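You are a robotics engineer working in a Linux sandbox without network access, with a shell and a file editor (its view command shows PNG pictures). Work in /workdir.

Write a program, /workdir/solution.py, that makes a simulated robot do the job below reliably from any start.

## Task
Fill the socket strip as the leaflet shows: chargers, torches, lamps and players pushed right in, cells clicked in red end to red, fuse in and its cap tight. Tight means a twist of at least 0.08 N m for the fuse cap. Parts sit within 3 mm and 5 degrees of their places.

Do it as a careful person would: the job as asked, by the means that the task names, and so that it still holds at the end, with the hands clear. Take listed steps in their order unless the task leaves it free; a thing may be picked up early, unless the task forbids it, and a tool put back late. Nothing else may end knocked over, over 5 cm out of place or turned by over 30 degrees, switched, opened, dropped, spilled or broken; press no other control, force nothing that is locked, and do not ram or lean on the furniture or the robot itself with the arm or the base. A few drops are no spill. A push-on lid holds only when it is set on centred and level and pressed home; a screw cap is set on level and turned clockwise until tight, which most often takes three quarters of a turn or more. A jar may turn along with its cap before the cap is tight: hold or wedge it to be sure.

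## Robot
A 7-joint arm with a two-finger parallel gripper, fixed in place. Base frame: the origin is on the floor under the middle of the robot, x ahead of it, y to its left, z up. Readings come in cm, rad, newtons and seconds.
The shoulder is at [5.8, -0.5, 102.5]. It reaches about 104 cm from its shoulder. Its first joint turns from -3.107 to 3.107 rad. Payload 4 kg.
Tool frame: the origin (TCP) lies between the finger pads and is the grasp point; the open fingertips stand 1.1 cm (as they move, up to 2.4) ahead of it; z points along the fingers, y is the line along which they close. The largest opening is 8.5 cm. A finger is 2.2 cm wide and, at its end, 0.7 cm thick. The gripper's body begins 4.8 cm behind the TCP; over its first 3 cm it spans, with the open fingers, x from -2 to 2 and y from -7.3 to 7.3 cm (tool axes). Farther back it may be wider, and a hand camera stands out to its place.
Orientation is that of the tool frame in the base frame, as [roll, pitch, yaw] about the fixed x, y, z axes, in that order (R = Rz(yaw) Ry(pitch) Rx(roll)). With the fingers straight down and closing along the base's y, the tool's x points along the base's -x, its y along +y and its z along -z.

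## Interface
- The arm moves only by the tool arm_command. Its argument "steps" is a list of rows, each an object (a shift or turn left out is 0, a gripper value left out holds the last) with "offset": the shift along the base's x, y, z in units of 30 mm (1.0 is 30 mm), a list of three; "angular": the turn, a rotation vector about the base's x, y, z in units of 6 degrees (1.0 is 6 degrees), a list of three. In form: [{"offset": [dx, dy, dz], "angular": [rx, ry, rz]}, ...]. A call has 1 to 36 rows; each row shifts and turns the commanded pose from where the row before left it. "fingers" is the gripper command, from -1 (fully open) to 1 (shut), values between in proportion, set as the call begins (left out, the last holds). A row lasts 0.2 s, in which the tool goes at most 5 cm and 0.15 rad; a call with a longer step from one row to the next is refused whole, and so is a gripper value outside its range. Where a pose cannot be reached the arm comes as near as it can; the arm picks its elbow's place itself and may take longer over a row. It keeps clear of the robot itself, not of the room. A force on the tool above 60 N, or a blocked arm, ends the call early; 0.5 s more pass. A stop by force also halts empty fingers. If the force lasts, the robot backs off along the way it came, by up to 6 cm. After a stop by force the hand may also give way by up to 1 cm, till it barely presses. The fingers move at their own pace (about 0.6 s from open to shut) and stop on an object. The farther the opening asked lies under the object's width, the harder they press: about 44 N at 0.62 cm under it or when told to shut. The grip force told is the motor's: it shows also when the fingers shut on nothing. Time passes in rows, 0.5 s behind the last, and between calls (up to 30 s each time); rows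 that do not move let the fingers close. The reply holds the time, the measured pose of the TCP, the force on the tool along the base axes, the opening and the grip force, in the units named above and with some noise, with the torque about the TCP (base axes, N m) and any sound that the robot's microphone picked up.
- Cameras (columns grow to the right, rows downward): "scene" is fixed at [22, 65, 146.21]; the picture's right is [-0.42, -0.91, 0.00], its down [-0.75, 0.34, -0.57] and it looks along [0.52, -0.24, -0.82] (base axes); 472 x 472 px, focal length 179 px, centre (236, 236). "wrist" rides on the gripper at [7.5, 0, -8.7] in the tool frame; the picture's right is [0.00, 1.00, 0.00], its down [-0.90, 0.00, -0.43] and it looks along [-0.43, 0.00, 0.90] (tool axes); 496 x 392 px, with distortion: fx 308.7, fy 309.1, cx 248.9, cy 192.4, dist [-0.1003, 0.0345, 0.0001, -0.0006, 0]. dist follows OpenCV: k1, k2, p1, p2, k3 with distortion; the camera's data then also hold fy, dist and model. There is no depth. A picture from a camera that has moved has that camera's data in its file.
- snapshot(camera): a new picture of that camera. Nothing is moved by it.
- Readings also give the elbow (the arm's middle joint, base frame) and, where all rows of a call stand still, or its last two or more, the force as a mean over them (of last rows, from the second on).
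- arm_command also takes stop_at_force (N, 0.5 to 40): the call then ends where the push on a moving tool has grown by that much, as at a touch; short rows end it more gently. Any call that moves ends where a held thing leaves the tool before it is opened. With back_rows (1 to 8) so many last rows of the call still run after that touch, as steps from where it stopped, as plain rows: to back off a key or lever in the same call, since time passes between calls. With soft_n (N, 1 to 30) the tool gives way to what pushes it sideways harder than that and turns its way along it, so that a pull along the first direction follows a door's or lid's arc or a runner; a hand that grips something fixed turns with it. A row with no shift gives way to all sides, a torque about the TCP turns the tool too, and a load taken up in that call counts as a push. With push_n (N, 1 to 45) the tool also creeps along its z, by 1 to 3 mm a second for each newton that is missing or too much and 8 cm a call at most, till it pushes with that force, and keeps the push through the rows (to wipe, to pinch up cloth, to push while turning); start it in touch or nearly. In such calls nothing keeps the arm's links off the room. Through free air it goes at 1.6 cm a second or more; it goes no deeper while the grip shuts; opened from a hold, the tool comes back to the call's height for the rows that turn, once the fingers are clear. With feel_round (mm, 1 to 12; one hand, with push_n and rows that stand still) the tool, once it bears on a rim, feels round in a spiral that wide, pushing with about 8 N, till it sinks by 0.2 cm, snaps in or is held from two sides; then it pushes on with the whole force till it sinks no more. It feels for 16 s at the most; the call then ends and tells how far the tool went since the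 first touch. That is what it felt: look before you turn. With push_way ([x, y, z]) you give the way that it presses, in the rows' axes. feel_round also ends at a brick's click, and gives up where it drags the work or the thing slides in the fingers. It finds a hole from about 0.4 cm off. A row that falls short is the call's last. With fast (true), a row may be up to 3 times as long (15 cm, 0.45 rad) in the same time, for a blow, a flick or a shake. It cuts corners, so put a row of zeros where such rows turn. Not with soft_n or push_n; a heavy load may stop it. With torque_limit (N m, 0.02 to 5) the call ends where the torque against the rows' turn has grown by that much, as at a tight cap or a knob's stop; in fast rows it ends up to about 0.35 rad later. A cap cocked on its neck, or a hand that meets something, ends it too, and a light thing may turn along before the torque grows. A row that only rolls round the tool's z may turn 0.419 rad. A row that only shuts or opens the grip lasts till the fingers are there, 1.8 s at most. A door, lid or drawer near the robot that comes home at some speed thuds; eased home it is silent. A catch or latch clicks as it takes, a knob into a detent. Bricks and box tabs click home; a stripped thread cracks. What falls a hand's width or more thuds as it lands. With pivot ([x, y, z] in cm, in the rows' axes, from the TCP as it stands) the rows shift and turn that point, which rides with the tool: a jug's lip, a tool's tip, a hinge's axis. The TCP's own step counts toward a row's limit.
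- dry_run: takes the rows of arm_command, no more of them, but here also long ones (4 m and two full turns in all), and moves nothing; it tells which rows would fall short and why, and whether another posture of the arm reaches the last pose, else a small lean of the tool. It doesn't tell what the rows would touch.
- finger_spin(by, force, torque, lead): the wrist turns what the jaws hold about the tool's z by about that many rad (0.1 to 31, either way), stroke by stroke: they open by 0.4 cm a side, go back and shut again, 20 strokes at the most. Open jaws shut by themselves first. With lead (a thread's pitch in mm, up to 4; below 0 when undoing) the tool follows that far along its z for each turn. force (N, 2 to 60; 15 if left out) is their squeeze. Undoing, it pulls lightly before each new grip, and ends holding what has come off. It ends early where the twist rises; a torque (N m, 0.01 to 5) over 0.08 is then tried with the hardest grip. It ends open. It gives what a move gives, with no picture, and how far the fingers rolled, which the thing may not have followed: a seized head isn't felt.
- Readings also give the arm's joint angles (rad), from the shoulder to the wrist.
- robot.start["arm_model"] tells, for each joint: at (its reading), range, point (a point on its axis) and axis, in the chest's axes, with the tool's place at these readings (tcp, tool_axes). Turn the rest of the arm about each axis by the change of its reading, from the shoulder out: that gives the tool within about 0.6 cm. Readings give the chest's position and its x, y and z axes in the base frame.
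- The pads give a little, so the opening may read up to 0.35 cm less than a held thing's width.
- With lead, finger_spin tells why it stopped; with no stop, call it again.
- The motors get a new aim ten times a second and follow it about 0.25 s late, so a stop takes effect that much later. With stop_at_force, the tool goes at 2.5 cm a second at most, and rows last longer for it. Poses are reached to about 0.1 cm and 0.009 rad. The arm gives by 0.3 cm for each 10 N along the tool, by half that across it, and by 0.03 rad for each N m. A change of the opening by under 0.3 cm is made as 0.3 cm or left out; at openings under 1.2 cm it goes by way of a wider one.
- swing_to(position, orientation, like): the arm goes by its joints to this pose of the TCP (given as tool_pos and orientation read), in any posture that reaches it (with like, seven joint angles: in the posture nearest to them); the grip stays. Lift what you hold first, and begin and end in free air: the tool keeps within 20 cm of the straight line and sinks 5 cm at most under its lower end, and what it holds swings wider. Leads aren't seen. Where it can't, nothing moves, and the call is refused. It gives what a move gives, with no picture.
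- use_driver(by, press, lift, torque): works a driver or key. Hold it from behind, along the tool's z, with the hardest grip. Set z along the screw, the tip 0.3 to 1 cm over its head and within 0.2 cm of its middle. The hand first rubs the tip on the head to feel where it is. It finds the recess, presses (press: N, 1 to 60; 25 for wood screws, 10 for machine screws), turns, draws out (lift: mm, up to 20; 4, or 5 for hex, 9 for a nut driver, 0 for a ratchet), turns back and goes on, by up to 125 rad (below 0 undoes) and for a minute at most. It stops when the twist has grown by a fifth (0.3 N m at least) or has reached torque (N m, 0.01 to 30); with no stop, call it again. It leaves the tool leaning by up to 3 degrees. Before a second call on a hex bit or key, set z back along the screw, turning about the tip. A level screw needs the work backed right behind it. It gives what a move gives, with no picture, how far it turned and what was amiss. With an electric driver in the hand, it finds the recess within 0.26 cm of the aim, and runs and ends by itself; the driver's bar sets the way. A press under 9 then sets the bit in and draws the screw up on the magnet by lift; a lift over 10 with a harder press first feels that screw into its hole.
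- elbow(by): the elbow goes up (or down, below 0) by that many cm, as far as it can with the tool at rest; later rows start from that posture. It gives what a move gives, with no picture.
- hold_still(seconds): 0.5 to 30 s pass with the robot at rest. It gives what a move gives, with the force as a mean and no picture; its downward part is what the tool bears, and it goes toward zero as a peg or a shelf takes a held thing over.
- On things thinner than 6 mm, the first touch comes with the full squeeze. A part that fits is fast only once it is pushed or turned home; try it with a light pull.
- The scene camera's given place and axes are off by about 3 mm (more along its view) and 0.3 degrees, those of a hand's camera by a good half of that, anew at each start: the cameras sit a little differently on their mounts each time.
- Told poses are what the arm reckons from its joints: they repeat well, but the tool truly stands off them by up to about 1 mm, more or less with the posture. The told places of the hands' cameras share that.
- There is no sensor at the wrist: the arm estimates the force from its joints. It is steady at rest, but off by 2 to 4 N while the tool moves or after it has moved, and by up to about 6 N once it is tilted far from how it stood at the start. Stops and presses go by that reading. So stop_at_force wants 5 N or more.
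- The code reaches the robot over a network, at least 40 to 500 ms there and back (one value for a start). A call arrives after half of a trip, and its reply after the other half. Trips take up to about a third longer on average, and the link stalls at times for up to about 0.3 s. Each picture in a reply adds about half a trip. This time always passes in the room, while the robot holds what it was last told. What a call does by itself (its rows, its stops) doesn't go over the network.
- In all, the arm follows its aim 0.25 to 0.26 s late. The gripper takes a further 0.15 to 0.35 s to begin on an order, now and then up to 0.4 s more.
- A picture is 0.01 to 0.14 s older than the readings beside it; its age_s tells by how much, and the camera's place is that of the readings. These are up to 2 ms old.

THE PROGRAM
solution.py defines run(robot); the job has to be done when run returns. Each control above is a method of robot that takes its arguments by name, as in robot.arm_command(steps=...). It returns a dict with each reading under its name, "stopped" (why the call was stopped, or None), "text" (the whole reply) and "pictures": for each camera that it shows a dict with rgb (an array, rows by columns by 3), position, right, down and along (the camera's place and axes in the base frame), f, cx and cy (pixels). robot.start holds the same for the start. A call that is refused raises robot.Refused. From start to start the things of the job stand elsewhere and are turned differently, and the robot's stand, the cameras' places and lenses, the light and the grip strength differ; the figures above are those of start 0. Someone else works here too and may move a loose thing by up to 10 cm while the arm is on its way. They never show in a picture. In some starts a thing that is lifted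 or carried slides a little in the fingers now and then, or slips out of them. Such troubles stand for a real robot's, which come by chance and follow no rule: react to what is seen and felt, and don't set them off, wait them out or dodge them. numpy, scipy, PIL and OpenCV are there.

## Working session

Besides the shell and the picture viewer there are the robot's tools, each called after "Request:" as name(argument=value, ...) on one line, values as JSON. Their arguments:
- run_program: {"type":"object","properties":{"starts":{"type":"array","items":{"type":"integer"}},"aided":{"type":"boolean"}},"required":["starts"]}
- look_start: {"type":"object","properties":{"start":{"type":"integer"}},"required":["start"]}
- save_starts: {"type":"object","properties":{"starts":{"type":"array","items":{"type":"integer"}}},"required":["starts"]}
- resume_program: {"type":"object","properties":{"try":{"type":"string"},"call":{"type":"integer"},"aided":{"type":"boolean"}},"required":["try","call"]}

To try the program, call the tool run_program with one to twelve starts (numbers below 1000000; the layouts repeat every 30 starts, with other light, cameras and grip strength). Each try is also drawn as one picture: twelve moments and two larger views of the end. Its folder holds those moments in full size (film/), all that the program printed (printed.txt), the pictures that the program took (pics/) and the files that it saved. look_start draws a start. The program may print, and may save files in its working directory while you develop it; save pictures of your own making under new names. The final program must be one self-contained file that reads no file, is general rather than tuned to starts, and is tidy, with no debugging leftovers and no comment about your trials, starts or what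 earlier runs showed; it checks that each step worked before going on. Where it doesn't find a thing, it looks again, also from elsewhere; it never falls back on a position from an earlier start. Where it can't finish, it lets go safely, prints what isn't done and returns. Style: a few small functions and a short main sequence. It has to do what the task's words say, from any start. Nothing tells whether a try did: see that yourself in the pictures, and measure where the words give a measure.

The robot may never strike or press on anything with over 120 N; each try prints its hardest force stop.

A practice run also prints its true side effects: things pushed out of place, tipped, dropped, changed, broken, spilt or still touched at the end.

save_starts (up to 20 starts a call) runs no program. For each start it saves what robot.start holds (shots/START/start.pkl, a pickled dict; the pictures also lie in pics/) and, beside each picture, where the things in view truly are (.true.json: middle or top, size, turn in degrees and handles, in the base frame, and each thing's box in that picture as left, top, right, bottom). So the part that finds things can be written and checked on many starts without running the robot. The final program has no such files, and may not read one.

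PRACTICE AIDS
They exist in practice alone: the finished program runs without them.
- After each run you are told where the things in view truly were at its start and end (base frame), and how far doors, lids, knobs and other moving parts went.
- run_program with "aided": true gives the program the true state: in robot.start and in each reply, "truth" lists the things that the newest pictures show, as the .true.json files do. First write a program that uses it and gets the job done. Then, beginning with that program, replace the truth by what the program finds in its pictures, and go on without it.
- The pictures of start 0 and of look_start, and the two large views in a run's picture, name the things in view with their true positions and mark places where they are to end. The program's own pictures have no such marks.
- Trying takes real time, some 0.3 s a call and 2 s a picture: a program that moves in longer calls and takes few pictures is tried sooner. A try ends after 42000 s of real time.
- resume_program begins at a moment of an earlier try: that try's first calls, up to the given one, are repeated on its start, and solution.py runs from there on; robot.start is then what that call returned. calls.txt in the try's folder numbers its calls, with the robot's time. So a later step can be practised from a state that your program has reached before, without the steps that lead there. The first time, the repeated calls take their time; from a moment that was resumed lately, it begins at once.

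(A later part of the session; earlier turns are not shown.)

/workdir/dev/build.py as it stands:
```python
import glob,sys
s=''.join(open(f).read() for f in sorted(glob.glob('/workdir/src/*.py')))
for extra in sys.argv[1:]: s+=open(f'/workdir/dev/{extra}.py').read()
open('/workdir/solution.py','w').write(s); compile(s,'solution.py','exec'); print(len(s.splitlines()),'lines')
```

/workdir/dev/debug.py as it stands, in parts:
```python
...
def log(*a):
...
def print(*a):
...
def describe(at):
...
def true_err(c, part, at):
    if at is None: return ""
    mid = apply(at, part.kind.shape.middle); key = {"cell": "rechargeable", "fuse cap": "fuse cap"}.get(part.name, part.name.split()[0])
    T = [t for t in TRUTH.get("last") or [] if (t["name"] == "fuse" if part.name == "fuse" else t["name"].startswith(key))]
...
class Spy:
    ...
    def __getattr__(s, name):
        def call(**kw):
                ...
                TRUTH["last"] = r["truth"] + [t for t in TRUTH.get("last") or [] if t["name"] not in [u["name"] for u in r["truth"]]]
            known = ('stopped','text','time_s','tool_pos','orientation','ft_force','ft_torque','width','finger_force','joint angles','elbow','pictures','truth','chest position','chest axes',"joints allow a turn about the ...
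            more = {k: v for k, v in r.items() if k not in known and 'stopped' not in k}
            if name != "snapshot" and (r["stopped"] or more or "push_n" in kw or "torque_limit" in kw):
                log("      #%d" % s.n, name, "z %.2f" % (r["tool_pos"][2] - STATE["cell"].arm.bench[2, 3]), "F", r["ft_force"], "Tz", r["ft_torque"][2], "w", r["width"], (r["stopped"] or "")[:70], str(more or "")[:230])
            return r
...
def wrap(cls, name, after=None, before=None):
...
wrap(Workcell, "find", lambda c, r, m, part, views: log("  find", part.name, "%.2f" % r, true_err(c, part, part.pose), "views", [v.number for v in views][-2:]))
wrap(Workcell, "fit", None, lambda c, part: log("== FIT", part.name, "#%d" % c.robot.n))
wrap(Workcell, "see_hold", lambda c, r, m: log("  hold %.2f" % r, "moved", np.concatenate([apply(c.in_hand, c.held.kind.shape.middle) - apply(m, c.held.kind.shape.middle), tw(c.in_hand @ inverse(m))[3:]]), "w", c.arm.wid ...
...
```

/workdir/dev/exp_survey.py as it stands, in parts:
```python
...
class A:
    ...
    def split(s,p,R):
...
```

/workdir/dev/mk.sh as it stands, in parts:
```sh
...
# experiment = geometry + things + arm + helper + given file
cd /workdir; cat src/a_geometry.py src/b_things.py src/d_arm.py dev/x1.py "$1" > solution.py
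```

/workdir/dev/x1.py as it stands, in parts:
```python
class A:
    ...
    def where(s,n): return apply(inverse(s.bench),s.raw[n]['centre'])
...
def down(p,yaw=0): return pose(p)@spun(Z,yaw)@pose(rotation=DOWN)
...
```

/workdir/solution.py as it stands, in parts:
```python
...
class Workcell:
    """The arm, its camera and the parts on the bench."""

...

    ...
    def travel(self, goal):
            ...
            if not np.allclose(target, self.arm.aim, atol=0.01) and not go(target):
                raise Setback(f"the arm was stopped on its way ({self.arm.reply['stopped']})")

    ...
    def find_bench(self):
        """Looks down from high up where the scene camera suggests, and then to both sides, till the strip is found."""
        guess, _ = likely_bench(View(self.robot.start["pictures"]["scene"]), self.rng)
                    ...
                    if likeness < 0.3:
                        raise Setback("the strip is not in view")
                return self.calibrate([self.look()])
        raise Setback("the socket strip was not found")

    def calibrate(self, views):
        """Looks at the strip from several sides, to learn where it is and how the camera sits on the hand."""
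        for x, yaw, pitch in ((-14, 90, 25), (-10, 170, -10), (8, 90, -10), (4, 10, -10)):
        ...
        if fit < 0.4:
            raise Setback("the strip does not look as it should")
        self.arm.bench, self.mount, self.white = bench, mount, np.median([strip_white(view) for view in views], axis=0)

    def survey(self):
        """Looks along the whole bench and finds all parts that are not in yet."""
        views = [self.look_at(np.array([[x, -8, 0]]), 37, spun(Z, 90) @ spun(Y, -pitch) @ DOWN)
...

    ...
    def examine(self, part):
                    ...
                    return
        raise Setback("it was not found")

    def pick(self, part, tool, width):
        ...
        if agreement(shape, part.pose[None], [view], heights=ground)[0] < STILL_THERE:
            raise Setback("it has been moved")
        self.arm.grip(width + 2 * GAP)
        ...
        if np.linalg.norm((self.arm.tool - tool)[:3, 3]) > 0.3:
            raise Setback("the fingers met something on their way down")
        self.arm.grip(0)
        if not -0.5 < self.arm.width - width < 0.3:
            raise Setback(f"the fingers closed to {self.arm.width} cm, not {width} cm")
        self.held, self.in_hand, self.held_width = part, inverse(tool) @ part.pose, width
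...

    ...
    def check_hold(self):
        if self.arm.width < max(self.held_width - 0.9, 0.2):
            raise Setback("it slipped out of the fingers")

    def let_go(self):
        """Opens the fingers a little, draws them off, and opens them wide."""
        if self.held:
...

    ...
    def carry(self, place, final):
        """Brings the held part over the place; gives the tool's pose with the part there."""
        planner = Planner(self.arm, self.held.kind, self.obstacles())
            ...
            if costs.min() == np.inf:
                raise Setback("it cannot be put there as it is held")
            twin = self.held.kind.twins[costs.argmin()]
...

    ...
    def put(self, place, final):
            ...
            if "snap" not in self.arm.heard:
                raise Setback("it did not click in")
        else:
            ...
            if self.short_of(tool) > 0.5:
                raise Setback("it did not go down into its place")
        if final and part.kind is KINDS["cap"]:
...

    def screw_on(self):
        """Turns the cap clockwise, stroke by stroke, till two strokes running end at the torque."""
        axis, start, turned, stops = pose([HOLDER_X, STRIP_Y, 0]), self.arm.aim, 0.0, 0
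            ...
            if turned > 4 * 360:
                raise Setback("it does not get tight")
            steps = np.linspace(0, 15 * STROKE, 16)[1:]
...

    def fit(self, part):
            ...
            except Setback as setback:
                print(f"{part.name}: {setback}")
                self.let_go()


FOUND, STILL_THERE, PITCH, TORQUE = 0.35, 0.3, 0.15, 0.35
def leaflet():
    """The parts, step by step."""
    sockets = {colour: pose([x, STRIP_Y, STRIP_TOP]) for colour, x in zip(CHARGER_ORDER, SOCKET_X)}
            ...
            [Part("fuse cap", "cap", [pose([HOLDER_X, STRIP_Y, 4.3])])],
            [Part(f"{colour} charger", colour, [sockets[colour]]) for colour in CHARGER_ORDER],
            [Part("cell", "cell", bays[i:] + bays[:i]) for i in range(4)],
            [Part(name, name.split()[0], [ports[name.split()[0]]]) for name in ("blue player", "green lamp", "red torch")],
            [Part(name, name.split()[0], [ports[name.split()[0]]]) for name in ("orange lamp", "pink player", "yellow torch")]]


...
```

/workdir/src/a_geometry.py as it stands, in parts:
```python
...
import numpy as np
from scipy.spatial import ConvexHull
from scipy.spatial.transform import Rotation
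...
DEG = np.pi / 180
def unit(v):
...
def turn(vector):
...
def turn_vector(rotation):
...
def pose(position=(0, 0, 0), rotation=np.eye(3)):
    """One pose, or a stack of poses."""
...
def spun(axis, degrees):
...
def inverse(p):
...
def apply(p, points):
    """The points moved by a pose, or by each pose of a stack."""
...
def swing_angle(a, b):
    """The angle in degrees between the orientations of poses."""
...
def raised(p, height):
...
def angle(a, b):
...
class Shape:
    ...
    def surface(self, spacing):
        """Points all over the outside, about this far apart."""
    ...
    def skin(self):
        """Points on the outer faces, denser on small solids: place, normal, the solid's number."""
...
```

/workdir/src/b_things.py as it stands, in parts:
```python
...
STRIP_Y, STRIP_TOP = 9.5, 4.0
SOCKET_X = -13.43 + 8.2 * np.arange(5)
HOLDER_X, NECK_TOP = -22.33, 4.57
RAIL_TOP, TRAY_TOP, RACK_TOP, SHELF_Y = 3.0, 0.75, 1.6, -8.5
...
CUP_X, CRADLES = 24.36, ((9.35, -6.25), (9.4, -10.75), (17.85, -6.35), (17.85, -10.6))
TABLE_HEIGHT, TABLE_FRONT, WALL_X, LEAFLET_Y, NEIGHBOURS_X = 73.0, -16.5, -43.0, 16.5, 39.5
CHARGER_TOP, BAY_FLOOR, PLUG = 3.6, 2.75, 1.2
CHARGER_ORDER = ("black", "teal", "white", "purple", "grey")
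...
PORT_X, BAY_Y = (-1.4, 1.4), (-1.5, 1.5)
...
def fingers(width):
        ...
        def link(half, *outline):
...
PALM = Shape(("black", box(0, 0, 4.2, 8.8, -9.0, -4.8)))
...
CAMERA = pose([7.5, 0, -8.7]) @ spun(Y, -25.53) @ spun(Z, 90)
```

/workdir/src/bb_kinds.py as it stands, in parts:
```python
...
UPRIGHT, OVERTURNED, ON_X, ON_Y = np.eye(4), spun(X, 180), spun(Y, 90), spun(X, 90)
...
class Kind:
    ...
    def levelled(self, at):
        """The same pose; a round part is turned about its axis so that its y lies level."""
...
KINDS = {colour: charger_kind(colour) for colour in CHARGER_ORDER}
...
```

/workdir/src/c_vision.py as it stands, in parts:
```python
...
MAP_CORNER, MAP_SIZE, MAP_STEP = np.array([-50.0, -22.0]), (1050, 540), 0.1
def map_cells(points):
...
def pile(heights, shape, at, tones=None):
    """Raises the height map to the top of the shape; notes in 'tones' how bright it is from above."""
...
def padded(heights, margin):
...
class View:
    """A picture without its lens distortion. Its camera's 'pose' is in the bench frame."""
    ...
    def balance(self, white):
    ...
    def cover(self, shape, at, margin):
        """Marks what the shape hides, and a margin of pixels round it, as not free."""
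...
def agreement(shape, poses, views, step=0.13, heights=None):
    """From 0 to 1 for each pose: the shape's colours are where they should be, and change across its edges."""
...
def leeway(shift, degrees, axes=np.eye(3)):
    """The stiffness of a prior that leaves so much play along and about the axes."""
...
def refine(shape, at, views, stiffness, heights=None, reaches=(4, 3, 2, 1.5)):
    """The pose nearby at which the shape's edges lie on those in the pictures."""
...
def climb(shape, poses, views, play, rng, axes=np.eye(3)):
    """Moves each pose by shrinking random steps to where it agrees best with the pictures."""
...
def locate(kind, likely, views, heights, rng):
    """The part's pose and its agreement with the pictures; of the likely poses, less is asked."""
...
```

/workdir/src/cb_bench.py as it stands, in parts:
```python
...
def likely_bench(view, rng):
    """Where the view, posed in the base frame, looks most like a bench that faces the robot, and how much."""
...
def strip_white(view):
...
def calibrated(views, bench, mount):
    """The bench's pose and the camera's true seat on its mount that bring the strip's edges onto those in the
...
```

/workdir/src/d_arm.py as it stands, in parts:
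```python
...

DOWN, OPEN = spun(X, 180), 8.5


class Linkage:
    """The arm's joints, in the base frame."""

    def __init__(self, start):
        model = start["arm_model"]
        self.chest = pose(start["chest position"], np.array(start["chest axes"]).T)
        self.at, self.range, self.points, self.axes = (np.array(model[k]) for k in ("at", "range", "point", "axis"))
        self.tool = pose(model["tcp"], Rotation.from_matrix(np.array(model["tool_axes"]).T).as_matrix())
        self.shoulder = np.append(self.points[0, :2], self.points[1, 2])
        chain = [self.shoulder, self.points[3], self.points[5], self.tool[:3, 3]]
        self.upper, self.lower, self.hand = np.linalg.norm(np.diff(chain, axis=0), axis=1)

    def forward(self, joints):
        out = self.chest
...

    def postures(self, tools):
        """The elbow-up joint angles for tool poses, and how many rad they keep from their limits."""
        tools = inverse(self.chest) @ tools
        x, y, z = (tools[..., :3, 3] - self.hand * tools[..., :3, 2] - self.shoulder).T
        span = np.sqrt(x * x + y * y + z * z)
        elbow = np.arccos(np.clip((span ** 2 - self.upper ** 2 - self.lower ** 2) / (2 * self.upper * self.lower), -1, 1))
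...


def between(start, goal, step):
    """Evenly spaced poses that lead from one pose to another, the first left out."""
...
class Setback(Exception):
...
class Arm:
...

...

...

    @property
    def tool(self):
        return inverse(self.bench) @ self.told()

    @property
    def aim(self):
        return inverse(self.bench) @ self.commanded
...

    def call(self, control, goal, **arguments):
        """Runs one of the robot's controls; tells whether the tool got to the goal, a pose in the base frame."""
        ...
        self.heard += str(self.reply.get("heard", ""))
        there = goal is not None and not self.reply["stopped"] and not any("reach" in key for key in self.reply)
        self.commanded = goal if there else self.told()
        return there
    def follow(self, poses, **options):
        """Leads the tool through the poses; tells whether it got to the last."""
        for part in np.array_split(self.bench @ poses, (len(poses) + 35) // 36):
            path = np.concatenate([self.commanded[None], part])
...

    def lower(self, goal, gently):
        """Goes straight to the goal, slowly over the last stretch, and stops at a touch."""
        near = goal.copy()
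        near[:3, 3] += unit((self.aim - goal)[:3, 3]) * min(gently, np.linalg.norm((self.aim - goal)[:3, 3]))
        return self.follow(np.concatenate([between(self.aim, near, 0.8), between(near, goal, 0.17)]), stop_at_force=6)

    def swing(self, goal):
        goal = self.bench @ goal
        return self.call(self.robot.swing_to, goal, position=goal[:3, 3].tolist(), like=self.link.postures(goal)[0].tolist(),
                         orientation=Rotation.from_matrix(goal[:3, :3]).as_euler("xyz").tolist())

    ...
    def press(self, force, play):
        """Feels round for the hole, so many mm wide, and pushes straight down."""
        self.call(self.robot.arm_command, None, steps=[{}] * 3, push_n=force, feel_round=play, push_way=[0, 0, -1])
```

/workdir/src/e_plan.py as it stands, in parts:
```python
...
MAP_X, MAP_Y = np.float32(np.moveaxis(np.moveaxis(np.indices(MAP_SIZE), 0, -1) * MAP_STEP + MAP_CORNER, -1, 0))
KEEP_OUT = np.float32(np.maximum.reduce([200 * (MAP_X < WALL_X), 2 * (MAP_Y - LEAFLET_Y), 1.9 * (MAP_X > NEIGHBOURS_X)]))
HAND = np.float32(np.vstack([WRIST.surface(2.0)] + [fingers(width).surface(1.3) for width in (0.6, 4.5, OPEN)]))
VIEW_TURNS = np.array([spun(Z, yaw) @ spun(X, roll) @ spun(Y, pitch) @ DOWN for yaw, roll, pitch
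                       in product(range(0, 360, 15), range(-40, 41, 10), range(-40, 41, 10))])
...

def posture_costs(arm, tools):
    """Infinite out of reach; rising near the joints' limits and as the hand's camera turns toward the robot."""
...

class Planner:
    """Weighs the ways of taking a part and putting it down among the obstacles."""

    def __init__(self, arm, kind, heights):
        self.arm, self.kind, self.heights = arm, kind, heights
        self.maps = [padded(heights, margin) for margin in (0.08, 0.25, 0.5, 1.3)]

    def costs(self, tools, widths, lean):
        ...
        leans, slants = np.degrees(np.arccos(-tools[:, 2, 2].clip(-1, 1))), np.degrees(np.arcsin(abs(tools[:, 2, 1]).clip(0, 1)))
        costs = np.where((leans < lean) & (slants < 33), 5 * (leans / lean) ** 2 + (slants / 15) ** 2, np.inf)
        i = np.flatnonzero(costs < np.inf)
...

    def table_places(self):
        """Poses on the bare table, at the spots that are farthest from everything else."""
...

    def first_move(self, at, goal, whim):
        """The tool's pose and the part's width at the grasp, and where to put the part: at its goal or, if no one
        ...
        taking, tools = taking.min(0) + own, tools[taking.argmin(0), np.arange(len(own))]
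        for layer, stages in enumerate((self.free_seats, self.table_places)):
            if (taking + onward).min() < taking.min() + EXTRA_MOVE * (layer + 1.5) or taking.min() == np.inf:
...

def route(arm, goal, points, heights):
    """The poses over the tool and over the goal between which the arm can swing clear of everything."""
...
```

```bash
cd /workdir
cp -r src src_old4
python - <<'E'
import re
s=open('src/d_arm.py').read()
old=s[s.index("    def forward(self, joints):"):s.index("    def postures(self, tools):\n        \"\"\"The elbow")]
s=s.replace(old,'''    def to_wrist(self, tools):
        """From the shoulder to the wrist's centre."""
        return tools[..., :3, 3] - self.hand * tools[..., :3, 2] - self.shoulder

    def within_reach(self, tools):
        """The poses, drawn level toward the shoulder as far as they are out of reach."""
        wrist, longest = self.to_wrist(tools), abs(self.upper + self.lower * np.exp(0.22j))
        excess = np.linalg.norm(wrist[..., :2], axis=-1, keepdims=True) - np.sqrt(longest ** 2 - wrist[..., 2:] ** 2)
        return pose(-unit(wrist * [1, 1, 0]) * excess.clip(0)) @ tools

    def roll(self, tools):
        """In degrees: the arm's direction, and how far the hand is turned from it."""
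        x, y, _ = np.moveaxis(self.to_wrist(tools), -1, 0)
        direction = np.degrees(np.arctan2(y, x))
        return direction, (heading(tools) - direction + 180) % 360 - 180

''')
s=s.replace('''        self.chest = pose(start["chest position"], np.array(start["chest axes"]).T)
        self.at, self.range, self.points, self.axes = (np.array(model[k]) for k in ("at", "range", "point", "axis"))
        self.tool = pose(model["tcp"], Rotation.from_matrix(np.array(model["tool_axes"]).T).as_matrix())
        self.shoulder = np.append(self.points[0, :2], self.points[1, 2])
        chain = [self.shoulder, self.points[3], self.points[5], self.tool[:3, 3]]
''','''        chest = pose(start["chest position"], np.array(start["chest axes"]).T)
        points, self.range = apply(chest, [*model["point"], model["tcp"]]), np.array(model["range"])
        self.shoulder = np.append(points[0, :2], points[1, 2])
        chain = [self.shoulder, points[3], points[5], points[7]]
''')
s=s.replace('''        tools = inverse(self.chest) @ tools
        x, y, z = (tools[..., :3, 3] - self.hand * tools[..., :3, 2] - self.shoulder).T
''','''        x, y, z = np.moveaxis(self.to_wrist(tools), -1, 0)
''')
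s=s.replace('''class Linkage:''','''def heading(tools):
    """The yaw in degrees of a tool that points more or less down."""
    return np.degrees(np.arctan2(tools[..., 1, 0] + tools[..., 0, 1], tools[..., 0, 0] - tools[..., 1, 1]))


class Linkage:''')
old=s[s.index("    def postures(self, tools):\n        return self.link"):s.index("    def call(self")]
s=s.replace(old,'''    def within_reach(self, tools):
        return inverse(self.bench) @ self.link.within_reach(self.bench @ tools)

''')
s=s.replace("for part in np.array_split(self.bench @ poses,","for part in np.array_split(self.link.within_reach(self.bench @ poses),")
old=s[s.index("    def lower(self"):s.index("    def swing(self")]
s=s.replace(old,'''    def lower(self, goal, gently):
        """Goes straight to the goal and stops at a touch. Before the slow last stretch it corrects its aim."""
        back = (self.aim - goal)[:3, 3]
        near = pose(unit(back) * np.clip(np.linalg.norm(back) - 0.7, 0, gently)) @ goal
        if not self.follow(np.concatenate([between(self.aim, near, 0.5), [near]]), stop_at_force=TOUCH):
            return False
        self.commanded = self.told()
        return self.follow(np.concatenate([between(self.aim, near, 0.5), between(near, goal, 0.17)]), stop_at_force=TOUCH)

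''')
s=s.replace('''DOWN, OPEN = spun(X, 180), 8.5''','''DOWN, OPEN, TOUCH = spun(X, 180), 8.5, 6''')
s=s.replace('''        """Feels round for the hole, so many mm wide, and pushes straight down."""
        self.call(self.robot.arm_command, None, steps=[{}] * 3, push_n=force, feel_round=play, push_way=[0, 0, -1])
''','''        """Feels round for the hole, so many mm wide, and pushes straight down; tells whether it felt it."""
        self.call(self.robot.arm_command, None, steps=[{}] * 3, push_n=force, feel_round=play, push_way=[0, 0, -1])
        return "sank" in str(self.reply["stopped"])
''')
s=s.replace("        goal = self.bench @ goal\n        return self.call(self.robot.swing_to","        goal = self.link.within_reach(self.bench @ goal)\n        return self.call(self.robot.swing_to")
open('src/d_arm.py','w').write(s)

s=open('src/e_plan.py').read()
s=s.replace("np.float32(np.maximum.reduce([200 * (MAP_X < WALL_X), 2 * (MAP_Y - LEAFLET_Y), 1.9 * (MAP_X > NEIGHBOURS_X)]))","np.float32(np.maximum(2 * (MAP_Y - LEAFLET_Y), 1.9 * (MAP_X > NEIGHBOURS_X)))")
s=s.replace("VIEW_TURNS =","HAND_HULL = HAND[ConvexHull(HAND).vertices]\nVIEW_TURNS =")
old=s[s.index("def posture_costs"):s.index("class Planner")]
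s=s.replace(old,'''def wall_room(tools):
    return tools[:, 0, 3] + (tools[:, 0, :3] @ HAND_HULL.T).min(1) - WALL_X


def posture_costs(arm, tools):
    """Infinite out of reach or at the wall; rising near the joints' limits and for an awkward wrist."""
    (joints, slack), (_, roll) = arm.link.postures(arm.bench @ tools), arm.link.roll(arm.bench @ tools)
    costs = 8 * (0.25 - slack).clip(0) + (roll / 105) ** 2 + 0.5 * joints[:, 4] ** 2 + 5 * (0.35 - joints[:, 5]).clip(0, 0.6)
    return np.where((slack > 0.02) & (abs(roll) < 155) & (wall_room(tools) > 0), costs, np.inf)


''')
s=s.replace('''    def __init__(self, arm, kind, heights):
        self.arm, self.kind, self.heights = arm, kind, heights
        self.maps = [padded(heights, margin) for margin in (0.08, 0.25, 0.5, 1.3)]
''','''    def __init__(self, arm, kind, heights, holding=False):
        self.arm, self.kind, self.heights, self.leniency = arm, kind, heights, 7 * holding
        self.maps = [padded(heights, margin) for margin in ((0, 0.2, 0.3, 1.3) if holding else (0.08, 0.25, 0.5, 1.3))]
''')
s=s.replace("np.where((leans < lean) & (slants < 33),","np.where((leans < lean + self.leniency) & (slants < 33 + self.leniency),")
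old=s[s.index("    def table_places(self):"):s.index("    def first_move")]
s=s.replace(old,'''    def table_places(self, rests):
        """Poses on the bare table, at the spots that are farthest from everything else."""
        bare = (self.heights == 0) & (MAP_Y > TABLE_FRONT + 0.5) & (MAP_X > WALL_X + 2)
        space = cv2.distanceTransform(np.uint8(bare), cv2.DIST_L2, 5) * MAP_STEP
        left, places, shape = space * (MAP_Y < 10), [], self.kind.shape
        for _ in range(10):
            x, y = MAP_X.flat[left.argmax()], MAP_Y.flat[left.argmax()]
            left[np.hypot(MAP_X - x, MAP_Y - y) < 5] = 0
            for yaw, rest in product(range(0, 360, 45), rests):
                at = pose([x, y, 0]) @ spun(Z, yaw) @ pose(-apply(rest, shape.middle) * [1, 1, 0]) @ rest
                if space[map_cells(apply(at, shape.surface(0.7)))].min() > 1.0:
                    places.append(at)
        return places

    def way_station(self, at, in_hand, width):
        """Where to put a held part down for a new grasp: in a seat, on the table, or at last just as it is held."""
        as_held = raised(at, -apply(at, self.kind.shape.corners)[:, 2].min())
        for places in (self.free_seats(), self.table_places(self.kind.lying), self.table_places([as_held])):
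            costs = [self.holds(place, inverse(in_hand)[None], [width], False)[1].min() for place in places]
            if min(costs, default=np.inf) < np.inf:
                return places[np.argmin(costs)]
        raise Setback("there is no room to put it down")

''')
s=s.replace("enumerate((self.free_seats, self.table_places))","enumerate((self.free_seats, lambda: self.table_places(self.kind.lying)))")
s=s[:s.index("def route(")]+'''def glide(arm, goal):
    """Poses from the tool's to the goal, both included; the hand turns the way that its wrist allows."""
    ends = np.array([arm.aim, goal])
    yaws = heading(ends)
    leans = turn_vector((ends @ inverse(spun(Z, yaws) @ DOWN))[:, :3, :3])
    yaws[1] = yaws[0] + np.diff(arm.link.roll(arm.bench @ ends)).sum()
    twist = np.ptp(yaws) * DEG + np.linalg.norm(leans[1] - leans[0])
    count = int(max(np.linalg.norm((goal - arm.aim)[:3, 3]) / 2, twist / 0.11)) + 2
    return pose(np.linspace(*ends[:, :3, 3], count), turn(np.linspace(*leans, count))) @ spun(Z, np.linspace(*yaws, count)) @ DOWN


def ridge(needs):
    """The lowest profile over the needs and their neighbours that rises once and falls once."""
    needs = maximum_filter1d(needs.clip(0), 3)
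    return np.minimum(np.maximum.accumulate(needs), np.maximum.accumulate(needs[::-1])[::-1])


def route(arm, goal, points, heights):
    """Poses that lead the tool to the goal: off the wall, within reach, and no higher than clears everything."""
    path, clear = glide(arm, goal), padded(heights, 1.25)
    for _ in range(3):
        path[:, 0, 3] += ridge(-wall_room(path))
        path = arm.within_reach(path)
        path[:, 2, 3] += ridge(-room(path, points, clear)[0])
    return np.concatenate([between(a, b, 2.6) for a, b in zip([arm.aim, *path], [*path, goal]) if not np.allclose(a, b)] + [[goal]])
'''
open('src/e_plan.py','w').write(s)
s=open('src/a_geometry.py').read()
s=s.replace("from scipy.spatial import ConvexHull","from scipy.ndimage import maximum_filter1d\nfrom scipy.spatial import ConvexHull")
open('src/a_geometry.py','w').write(s)
s=open('src/b_things.py').read()
s=s.replace("= 73.0, -16.5, -43.0, 16.5, 39.5","= 73.0, -16.5, -42.0, 16.5, 39.5")
s=s.replace("CHARGER_TOP, BAY_FLOOR, PLUG = 3.6, 2.75, 1.2","CHARGER_TOP, BAY_FLOOR, PLUG, PLUG_SHOWING, PITCH = 3.6, 2.75, 1.2, 0.3, 0.15")
open('src/b_things.py','w').write(s)
E
cat > src/f_work.py <<'E'


# ---------------------------------------------------------------- the work

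FOUND, STILL_THERE, TIGHT, PATIENCE = 0.35, 0.3, 0.3, 8


class Part:
    """A part of the job. Its goals are pairs of a pose and the part that has to be in first, if any."""

    def __init__(self, name, kind, goals):
        self.name, self.kind, self.goals = name, KINDS[kind], goals
        self.pose, self.home, self.done, self.setbacks = None, None, False, 0

    @property
    def middle(self):
        return apply(self.pose, self.kind.shape.middle)

    def toppled(self):
        return self.pose is None or angle(self.pose[:3, 2], Z) > 12


class Workcell:
    """The arm, its camera and the parts on the bench."""

    def __init__(self, robot, parts):
        self.robot, self.arm, self.parts, self.rng = robot, Arm(robot), parts, np.random.default_rng(0)
        self.camera_shift = pose((self.arm.told() @ CAMERA)[:3, 3] - robot.start["pictures"]["wrist"]["position"])
        self.mount, self.white, self.unknown_height = np.eye(4), None, 9
        self.held = self.in_hand = self.held_width = None

    # ---- moving and looking

    def ground(self, *without):
        heights = FURNITURE.copy()
        for part in self.parts:
            if part.pose is not None and part is not self.held and part not in without:
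                pile(heights, part.kind.shape, part.pose)
        return heights

    def obstacles(self, *without):
        return np.maximum(np.maximum(self.ground(*without), KEEP_OUT), self.unknown_height)

    def carried_points(self):
        if not self.held:
            return HAND
        return np.vstack([*hand_points(self.held_width), np.float32(apply(self.in_hand, self.held.kind.shape.surface(0.7)))])

    def steer(self, goal):
        """Leads the hand through free air; tells whether its joints let it get there."""
        there = self.arm.follow(route(self.arm, goal, self.carried_points(), self.obstacles()))
        if self.arm.reply["stopped"] and not self.arm.out_of_reach:
            raise Setback(f"the arm was stopped on its way ({self.arm.reply['stopped']})")
        return there

    def travel(self, goal):
        """Takes the hand to the goal; if need be the arm changes its posture high over the bench."""
        if not self.steer(goal):
            first, second = (pose([np.clip(p[0, 3], -12, 12), -5, 30], p[:3, :3]) for p in (self.arm.aim, goal))
            self.steer(first)
            if not (self.arm.swing(second) and self.steer(goal)):
                raise Setback("the arm cannot get there")

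    def look(self):
        view = View(self.robot.snapshot(camera="wrist")["pictures"]["wrist"])
        view.told = self.camera_shift @ view.told
        view.pose, view.tool = (inverse(self.arm.bench) @ view.told @ end for end in (self.mount, inverse(CAMERA)))
        for shape in (fingers(round(self.arm.width, 1)), PALM):
            view.cover(shape, view.tool, 9 if self.white is None else 4)
        view.balance(strip_white(view) if self.white is None else self.white)
        return view

    def look_at(self, points, distance, wanted, other=None, without=()):
        self.travel(vantage(self.arm, points, distance, wanted, self.obstacles(), self.ground(*without), other))
        return self.look()

    # ---- finding things

    def find_bench(self):
        """Looks down from high up where the scene camera suggests, and then to both sides, till the strip is found."""
        guess, _ = likely_bench(View(self.robot.start["pictures"]["scene"]), self.rng)
        for aside in (0, -30, 30, -60, 60, -90, 90):
            self.arm.bench = spun(Z, np.degrees(np.arctan2(-guess[0, 3], guess[1, 3])) + aside) @ pose([0, 60, TABLE_HEIGHT])
            with suppress(Setback):
                for height in (46, 38):
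                    self.arm.swing(pose([0, -3, height]) @ spun(X, 180) @ inverse(CAMERA))
                    view = self.look()
                    view.pose = view.told
                    self.arm.bench, likeness = likely_bench(view, self.rng)
                    if likeness < 0.3:
                        raise Setback("the strip is not in view")
                return self.calibrate([self.look()])
        raise Setback("the socket strip was not found")

    def calibrate(self, views):
        """Looks at the strip from several sides, to learn where it is and how the camera sits on the hand."""
        for x, yaw, pitch in ((-14, 90, 25), (-10, 170, -10), (8, 90, -10), (4, 10, -10)):
            views.append(self.look_at(np.array([[x, STRIP_Y, STRIP_TOP]]), 24, spun(Z, yaw) @ spun(Y, -pitch) @ DOWN))
        bench, mount, fit = calibrated(views, self.arm.bench, np.eye(4))
        if fit < 0.4:
            raise Setback("the strip does not look as it should")
        self.arm.bench, self.mount, self.white = bench, mount, np.median([strip_white(view) for view in views], axis=0)

    def survey(self):
        """Looks along the whole bench and finds all parts that are not in yet."""
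        self.unknown_height = 9
        views = [self.look_at(np.array([[x, -8, 0]]), 37, spun(Z, 90) @ spun(Y, -pitch) @ DOWN)
                 for x, pitch in zip(np.linspace(-30, 33, 8), (30, 10) * 4)]
        wanted = [part for part in self.parts if not part.done]
        for part in sorted(wanted, key=lambda part: (part.pose is None, -part.kind.shape.radius)):
            self.find(part, views)
        self.unknown_height = 0

    def find(self, part, views):
        ground, middle = self.ground(part), part.kind.shape.middle
        likely = [seat for seat in part.kind.seats if ground[map_cells(apply(seat, middle))] < apply(seat, middle)[2]]
        score, at = locate(part.kind, likely + [part.pose] * (part.pose is not None), views, ground, self.rng)
        part.pose = part.kind.levelled(at) if score > FOUND else None
        part.home = part.pose if part.home is None else part.home
        return score

    def examine(self, part):
        """Takes two close looks at the part; if it is not where it was, searches the bench for it."""
        for attempt in range(4):
            if part.pose is None or attempt == 1:
                self.survey()
            if part.pose is not None:
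                points, before, views = apply(part.pose, part.kind.shape.skin[0][::8]), part.middle, []
                upright = spun(Z, np.clip(heading(self.arm.aim), 30, 150)) @ DOWN
                for roll in (20, -20):
                    views.append(self.look_at(points, 19, upright @ spun(X, roll), views[0] if views else None, [part]))
                self.find(part, views)
                if part.pose is not None and np.linalg.norm(part.middle - before) < 2:
                    return
        raise Setback("it was not found")

    # ---- handling things

    def pick(self, part, tool, width):
        self.travel(hover(tool, way_out(tool), HAND, self.obstacles()))
        if agreement(part.kind.shape, part.pose[None], [self.look()], heights=self.ground(part))[0] < STILL_THERE:
            raise Setback("it has been moved")
        self.arm.grip(width + 2 * GAP)
        if not (self.arm.lower(tool, 1.0) or self.arm.lower(tool, 1.0) or self.short_of(tool) < 0.25):
            raise Setback("the fingers met something on their way down")
        self.arm.grip(0)
        if not -0.5 < self.arm.width - width < 0.3:
            raise Setback(f"the fingers closed to {self.arm.width} cm, not {width} cm")
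        off = (inverse(tool) @ self.arm.tool)[:3, 3] * [1, 0, 1]
        self.held, self.in_hand, self.held_width = part, pose(-off) @ inverse(tool) @ part.pose, width
        self.lift()

    def lift(self):
        self.check_hold()
        self.arm.move(hover(self.arm.aim, Z, self.carried_points(), self.obstacles()), 0.8)
        self.check_hold()

    def check_hold(self):
        if self.arm.width < max(self.held_width - 0.9, 0.2) or "left the tool" in str(self.arm.reply["stopped"]):
            raise Setback("it slipped out of the fingers")

    def let_go(self):
        """Opens the fingers a little, draws them off, and opens them wide."""
        if self.held:
            self.held.pose = self.arm.tool @ self.in_hand
        self.arm.grip(min(self.arm.width + 2 * GAP + 0.2, OPEN))
        self.held = None
        self.arm.move(hover(self.arm.aim, way_out(self.arm.aim), HAND, self.obstacles()), 1.0)
        self.arm.grip(OPEN)

    def see_hold(self):
        """Measures how the part sits in the fingers: much as it did, unless the picture clearly says that it slid."""
        view, shape = self.look(), self.held.kind.shape
        at, axes = view.tool @ self.in_hand, view.tool[:3, :3]
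        starts = [at, *climb(shape, np.tile(at, (4, 1, 1)), [view], np.array([0.4, 0, 0.4, 0, 0.15, 0]), self.rng, axes)]
        plays = [leeway(np.array([slide, 0.015, slide]), np.array([0.4, tip, 0.4]), axes) for slide, tip in [(0.08, 0.7)] + [(0.15, 3)] * 4]
        fits = np.array([refine(shape, start, [view], play, reaches=(7, 5, 3, 2)) for start, play in zip(starts, plays)])
        scores = agreement(shape, fits, [view], 0.08) * [1.08, 1, 1, 1, 1]
        self.in_hand = inverse(view.tool) @ fits[scores.argmax()]
        return scores.max()

    def carry(self, place, final):
        """Brings the held part over the place; gives the tool's pose with the part there."""
        planner = Planner(self.arm, self.held.kind, self.obstacles(), holding=True)
        for _ in range(3):
            tools, costs = planner.holds(place, inverse(self.in_hand)[None], [self.held_width], final)
            if costs.min() == np.inf:
                raise Setback("it cannot be put there as it is held")
            best = (costs + swing_angle(tools, self.arm.aim) / 120).argmin()
            over = hover(tools[best, 0], Z, self.carried_points(), planner.heights)
            self.travel(over)
            self.check_hold()
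            self.see_hold()
            tool = place @ self.held.kind.twins[best] @ inverse(self.in_hand)
            if np.linalg.norm((tool - over)[:2, 3]) < 0.4 and swing_angle(tool, over) < 6:
                break
        self.arm.move(raised(tool, over[2, 3] - tool[2, 3]))
        return tool

    def short_of(self, tool):
        return self.arm.tool[2, 3] - tool[2, 3]

    def put(self, place, final):
        """Lowers the held part into its place; at its goal it is clicked in or screwed on."""
        part, tool = self.held, self.carry(place, final)
        self.arm.heard = ""
        self.arm.lower(tool, 2.8)
        self.check_hold()
        if final and part.kind.push:
            if "snap" not in self.arm.heard:
                self.arm.press(part.kind.push, 4)
            if "snap" not in self.arm.heard:
                raise Setback("it did not click in")
        elif final and part.kind is KINDS["cap"]:
            if not self.arm.press(8, 2) or self.short_of(tool) > 0.4:
                raise Setback("it did not go onto its thread")
            self.screw_on()
        elif self.short_of(tool) > 0.45:
            self.arm.press(8, 3)
            if self.short_of(tool) > 0.45:
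                raise Setback("it did not go down into its place")
        self.check_hold()
        self.let_go()
        if final:
            part.pose, part.done = place, True

    def screw_on(self):
        """Turns the cap clockwise, stroke by stroke, till two strokes running end at the torque."""
        axis, start, turned, stops = pose([HOLDER_X, STRIP_Y, 0]), self.arm.aim, 0.0, 0
        while True:
            steps = np.linspace(0, 15 * STROKE, 24)[1:]
            stroke = pose(np.outer(turned + steps, -Z * PITCH / 360)) @ axis @ spun(Z, -steps) @ inverse(axis) @ start
            stops = 0 if self.arm.follow(stroke, torque_limit=TIGHT) else stops + 1
            self.check_hold()
            gone = swing_angle(self.arm.tool, start)
            turned += gone
            if stops == 2:
                return
            if turned > 4 * 360:
                raise Setback("it does not get tight")
            self.arm.grip(self.held_width + 2 * GAP)
            back = np.linspace(-gone, 0, int(gone / 7) + 2)
            self.arm.follow(raised(axis @ spun(Z, back) @ inverse(axis) @ start, -turned * PITCH / 360))
            self.arm.grip(0)

    # ---- the steps

    def goals(self, part):
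        """The goals that are ready for the part, those first that lie on the side of the strip where it lay on the tray."""
        done = {other.name: other.pose for other in self.parts if other.done}
        free = [at for at, host in part.goals if host in (None, *done) and not any(at is taken for taken in done.values())]
        side = 0 if part.home is None else part.home[1, 3] - SHELF_Y
        return sorted(free, key=lambda at: side * (STRIP_Y - at[1, 3]))

    def advance(self, part):
        """Takes the part to its goal or, if no one grasp serves for that, to a place on the way."""
        self.examine(part)
        goals, planner = self.goals(part), Planner(self.arm, part.kind, self.obstacles(part))
        tool, width, place = planner.first_move(part.pose, goals[0], lambda count: 2 * part.setbacks * self.rng.random(count))
        self.pick(part, tool, width)
        final = np.allclose(place, goals[0])
        for place in (goals[:1] * 2 + goals[::-1] + goals[:1] if final else [place] * 2):
            try:
                return self.put(place, final)
            except Setback as setback:
                print(f"{part.name}: {setback}")
                self.lift()
        part.setbacks += 1
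        planner = Planner(self.arm, part.kind, self.obstacles(), holding=True)
        self.put(planner.way_station(self.arm.tool @ self.in_hand, self.in_hand, self.held_width), False)

    def fit(self, step):
        """Works through the parts of a step, those that stand upright first, and starts a part over after a setback."""
        for _ in range(PATIENCE * len(step)):
            left = [part for part in step if not part.done and part.setbacks < PATIENCE and self.goals(part)]
            if not left:
                return
            part = min(left, key=lambda part: part.setbacks + part.toppled())
            try:
                self.advance(part)
            except Setback as setback:
                print(f"{part.name}: {setback}")
                self.let_go()
                part.pose, part.setbacks = None, part.setbacks + 1
                self.survey()


def leaflet():
    """The parts, step by step."""
    sockets = {colour: pose([x, STRIP_Y, STRIP_TOP]) for colour, x in zip(CHARGER_ORDER, SOCKET_X)}
    ports = {colour: [(sockets[host] @ pose([x, 0, CHARGER_TOP + PLUG_SHOWING]), f"{host} charger")]
             for host in PORTS for colour, x in zip(PORTS[host], PORT_X)}
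    bays = [(sockets[host] @ pose([0, y, BAY_FLOOR + 0.72]) @ ON_X, f"{host} charger") for host in ("teal", "purple") for y in BAY_Y]
    gadgets = (("blue player", "red torch", "green lamp"), ("pink player", "orange lamp", "yellow torch"))
    return [[Part("fuse", "fuse", [(pose([HOLDER_X, STRIP_Y, 3.15]), None)])],
            [Part("fuse cap", "cap", [(pose([HOLDER_X, STRIP_Y, 4.3]), "fuse")])],
            [Part(f"{colour} charger", colour, [(sockets[colour], None)]) for colour in CHARGER_ORDER],
            [Part(f"cell {number}", "cell", bays) for number in (1, 2, 3, 4)],
            *([Part(name, name.split()[0], ports[name.split()[0]]) for name in names] for names in gadgets)]


def run(robot):
    steps = leaflet()
    cell = Workcell(robot, [part for step in steps for part in step])
    try:
        cell.find_bench()
        cell.survey()
        for step in steps:
            cell.fit(step)
        cell.travel(pose([0, -5, 30]) @ spun(Z, 90) @ DOWN)
    except Setback as setback:
        print(f"Stopped: {setback}")
    missing = [part.name for part in cell.parts if not part.done]
    print(f"Not done: {', '.join(missing)}." if missing else "All parts are in.")
E
python - <<'E'
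s=open('/workdir/src/d_arm.py').read()
s=s.replace('''        there = goal is not None and not self.reply["stopped"] and not any("reach" in key for key in self.reply)
''','''        there = goal is not None and not self.reply["stopped"] and not self.out_of_reach
''')
s=s.replace('''    def within_reach(self, tools):
        return inverse''','''    @property
    def out_of_reach(self):
        return any("reach" in key for key in self.reply) or "reach" in str(self.reply["stopped"])

    def within_reach(self, tools):
        return inverse''')
open('/workdir/src/d_arm.py','w').write(s)
s=open('/workdir/dev/debug.py').read()
s=s.replace("'mean force')","'mean force','stops so far')")
s=s.replace('key = {"cell": "rechargeable", "fuse cap": "fuse cap"}.get(part.name, part.name.split()[0])','key = "rechargeable" if part.name.startswith("cell") else "fuse cap" if part.name == "fuse cap" else part.name.split()[0]')
s=s.replace('wrap(Workcell, "fit", None, lambda c, part: log("== FIT", part.name, "#%d" % c.robot.n))','''wrap(Workcell, "advance", None, lambda c, part: log("== FIT", part.name, "#%d" % c.robot.n))
wrap(Workcell, "survey", None, lambda c: log("== SURVEY #%d" % c.robot.n))
wrap(Arm, "swing", lambda a, r, m, goal: log("  swing", r, describe(goal), m, "->", a.reply["joint angles"]), lambda a, goal: a.reply["joint angles"])
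_follow = Arm.follow
def follow(a, poses, **o):
    r = _follow(a, poses, **o)
    if r and "stop_at_force" in o: log("      lag", (a.tool - a.aim)[:3, 3], "%.1f" % swing_angle(a.tool, a.aim), np.array(a.reply["joint angles"]))
    return r
Arm.follow = follow
def describe_err(c): return true_err(c, c.held, c.arm.tool @ c.in_hand)''')
s=s.replace('''(r["stopped"] or "")[:70], str(more or "")[:230])''','''(r["stopped"] or "")[:70], str(more or "").replace("the tool went since the first touch", "went")[:330])''')
open('/workdir/dev/debug.py','w').write(s)
E
python dev/build.py debug; grep -rn "reach" runs/0*/log.txt runs/0*/printed.txt | head -5 | cut -c1-400
```

```text
1456 lines
runs/004_start1/printed.txt:39:out of reach, approached as far as the arm can: row 8 (row 8: joint 6, 7 at its end (1 is at the shoulder); short by 2.0 cm and 0.0 rad)
runs/004_start1/printed.txt:42:chest axes: [[1.0, 0.0, 0.0], [0.0, 1.0, 0.0], [0.0, 0.0, 1.0]] ['stopped', 'text', 'time_s', 'tool_pos', 'orientation', 'ft_force', 'ft_torque', 'width', 'finger_force', 'joint angles', 'elbow', 'out of reach, approached as far as the arm can', "joints allow a turn about the tool's z of", 'chest position', 'chest axes', 'truth', 'pictures'] []
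runs/004_start1/printed.txt:82:out of reach, approached as far as the arm can: row 2 (row 2: joint 7 at its end (1 is at the shoulder); short by 2.1 cm and 0.0 rad)
runs/004_start1/printed.txt:85:chest axes: [[1.0, 0.0, 0.0], [0.0, 1.0, 0.0], [0.0, 0.0, 1.0]] ['stopped', 'text', 'time_s', 'tool_pos', 'orientation', 'ft_force', 'ft_torque', 'width', 'finger_force', 'joint angles', 'elbow', 'out of reach, approached as far as the arm can', "joints allow a turn about the tool's z of", 'chest position', 'chest axes', 'truth', 'pictures'] []
runs/006_start1/printed.txt:69:{'stopped': None, 'text': 'would fall short: row 1 (row 1: joint 4 at its end (1 is at the shoulder); short by 28.5 cm and 0.0 rad; no clear posture reaches the last pose from here)', 'would fall short': 'row 1 (row 1: joint 4 at its end (1 is at the shoulder); short by 28.5 cm and 0.0 rad; no clear posture reaches the last pose from here)', 'truth': [{'name': 'black
```

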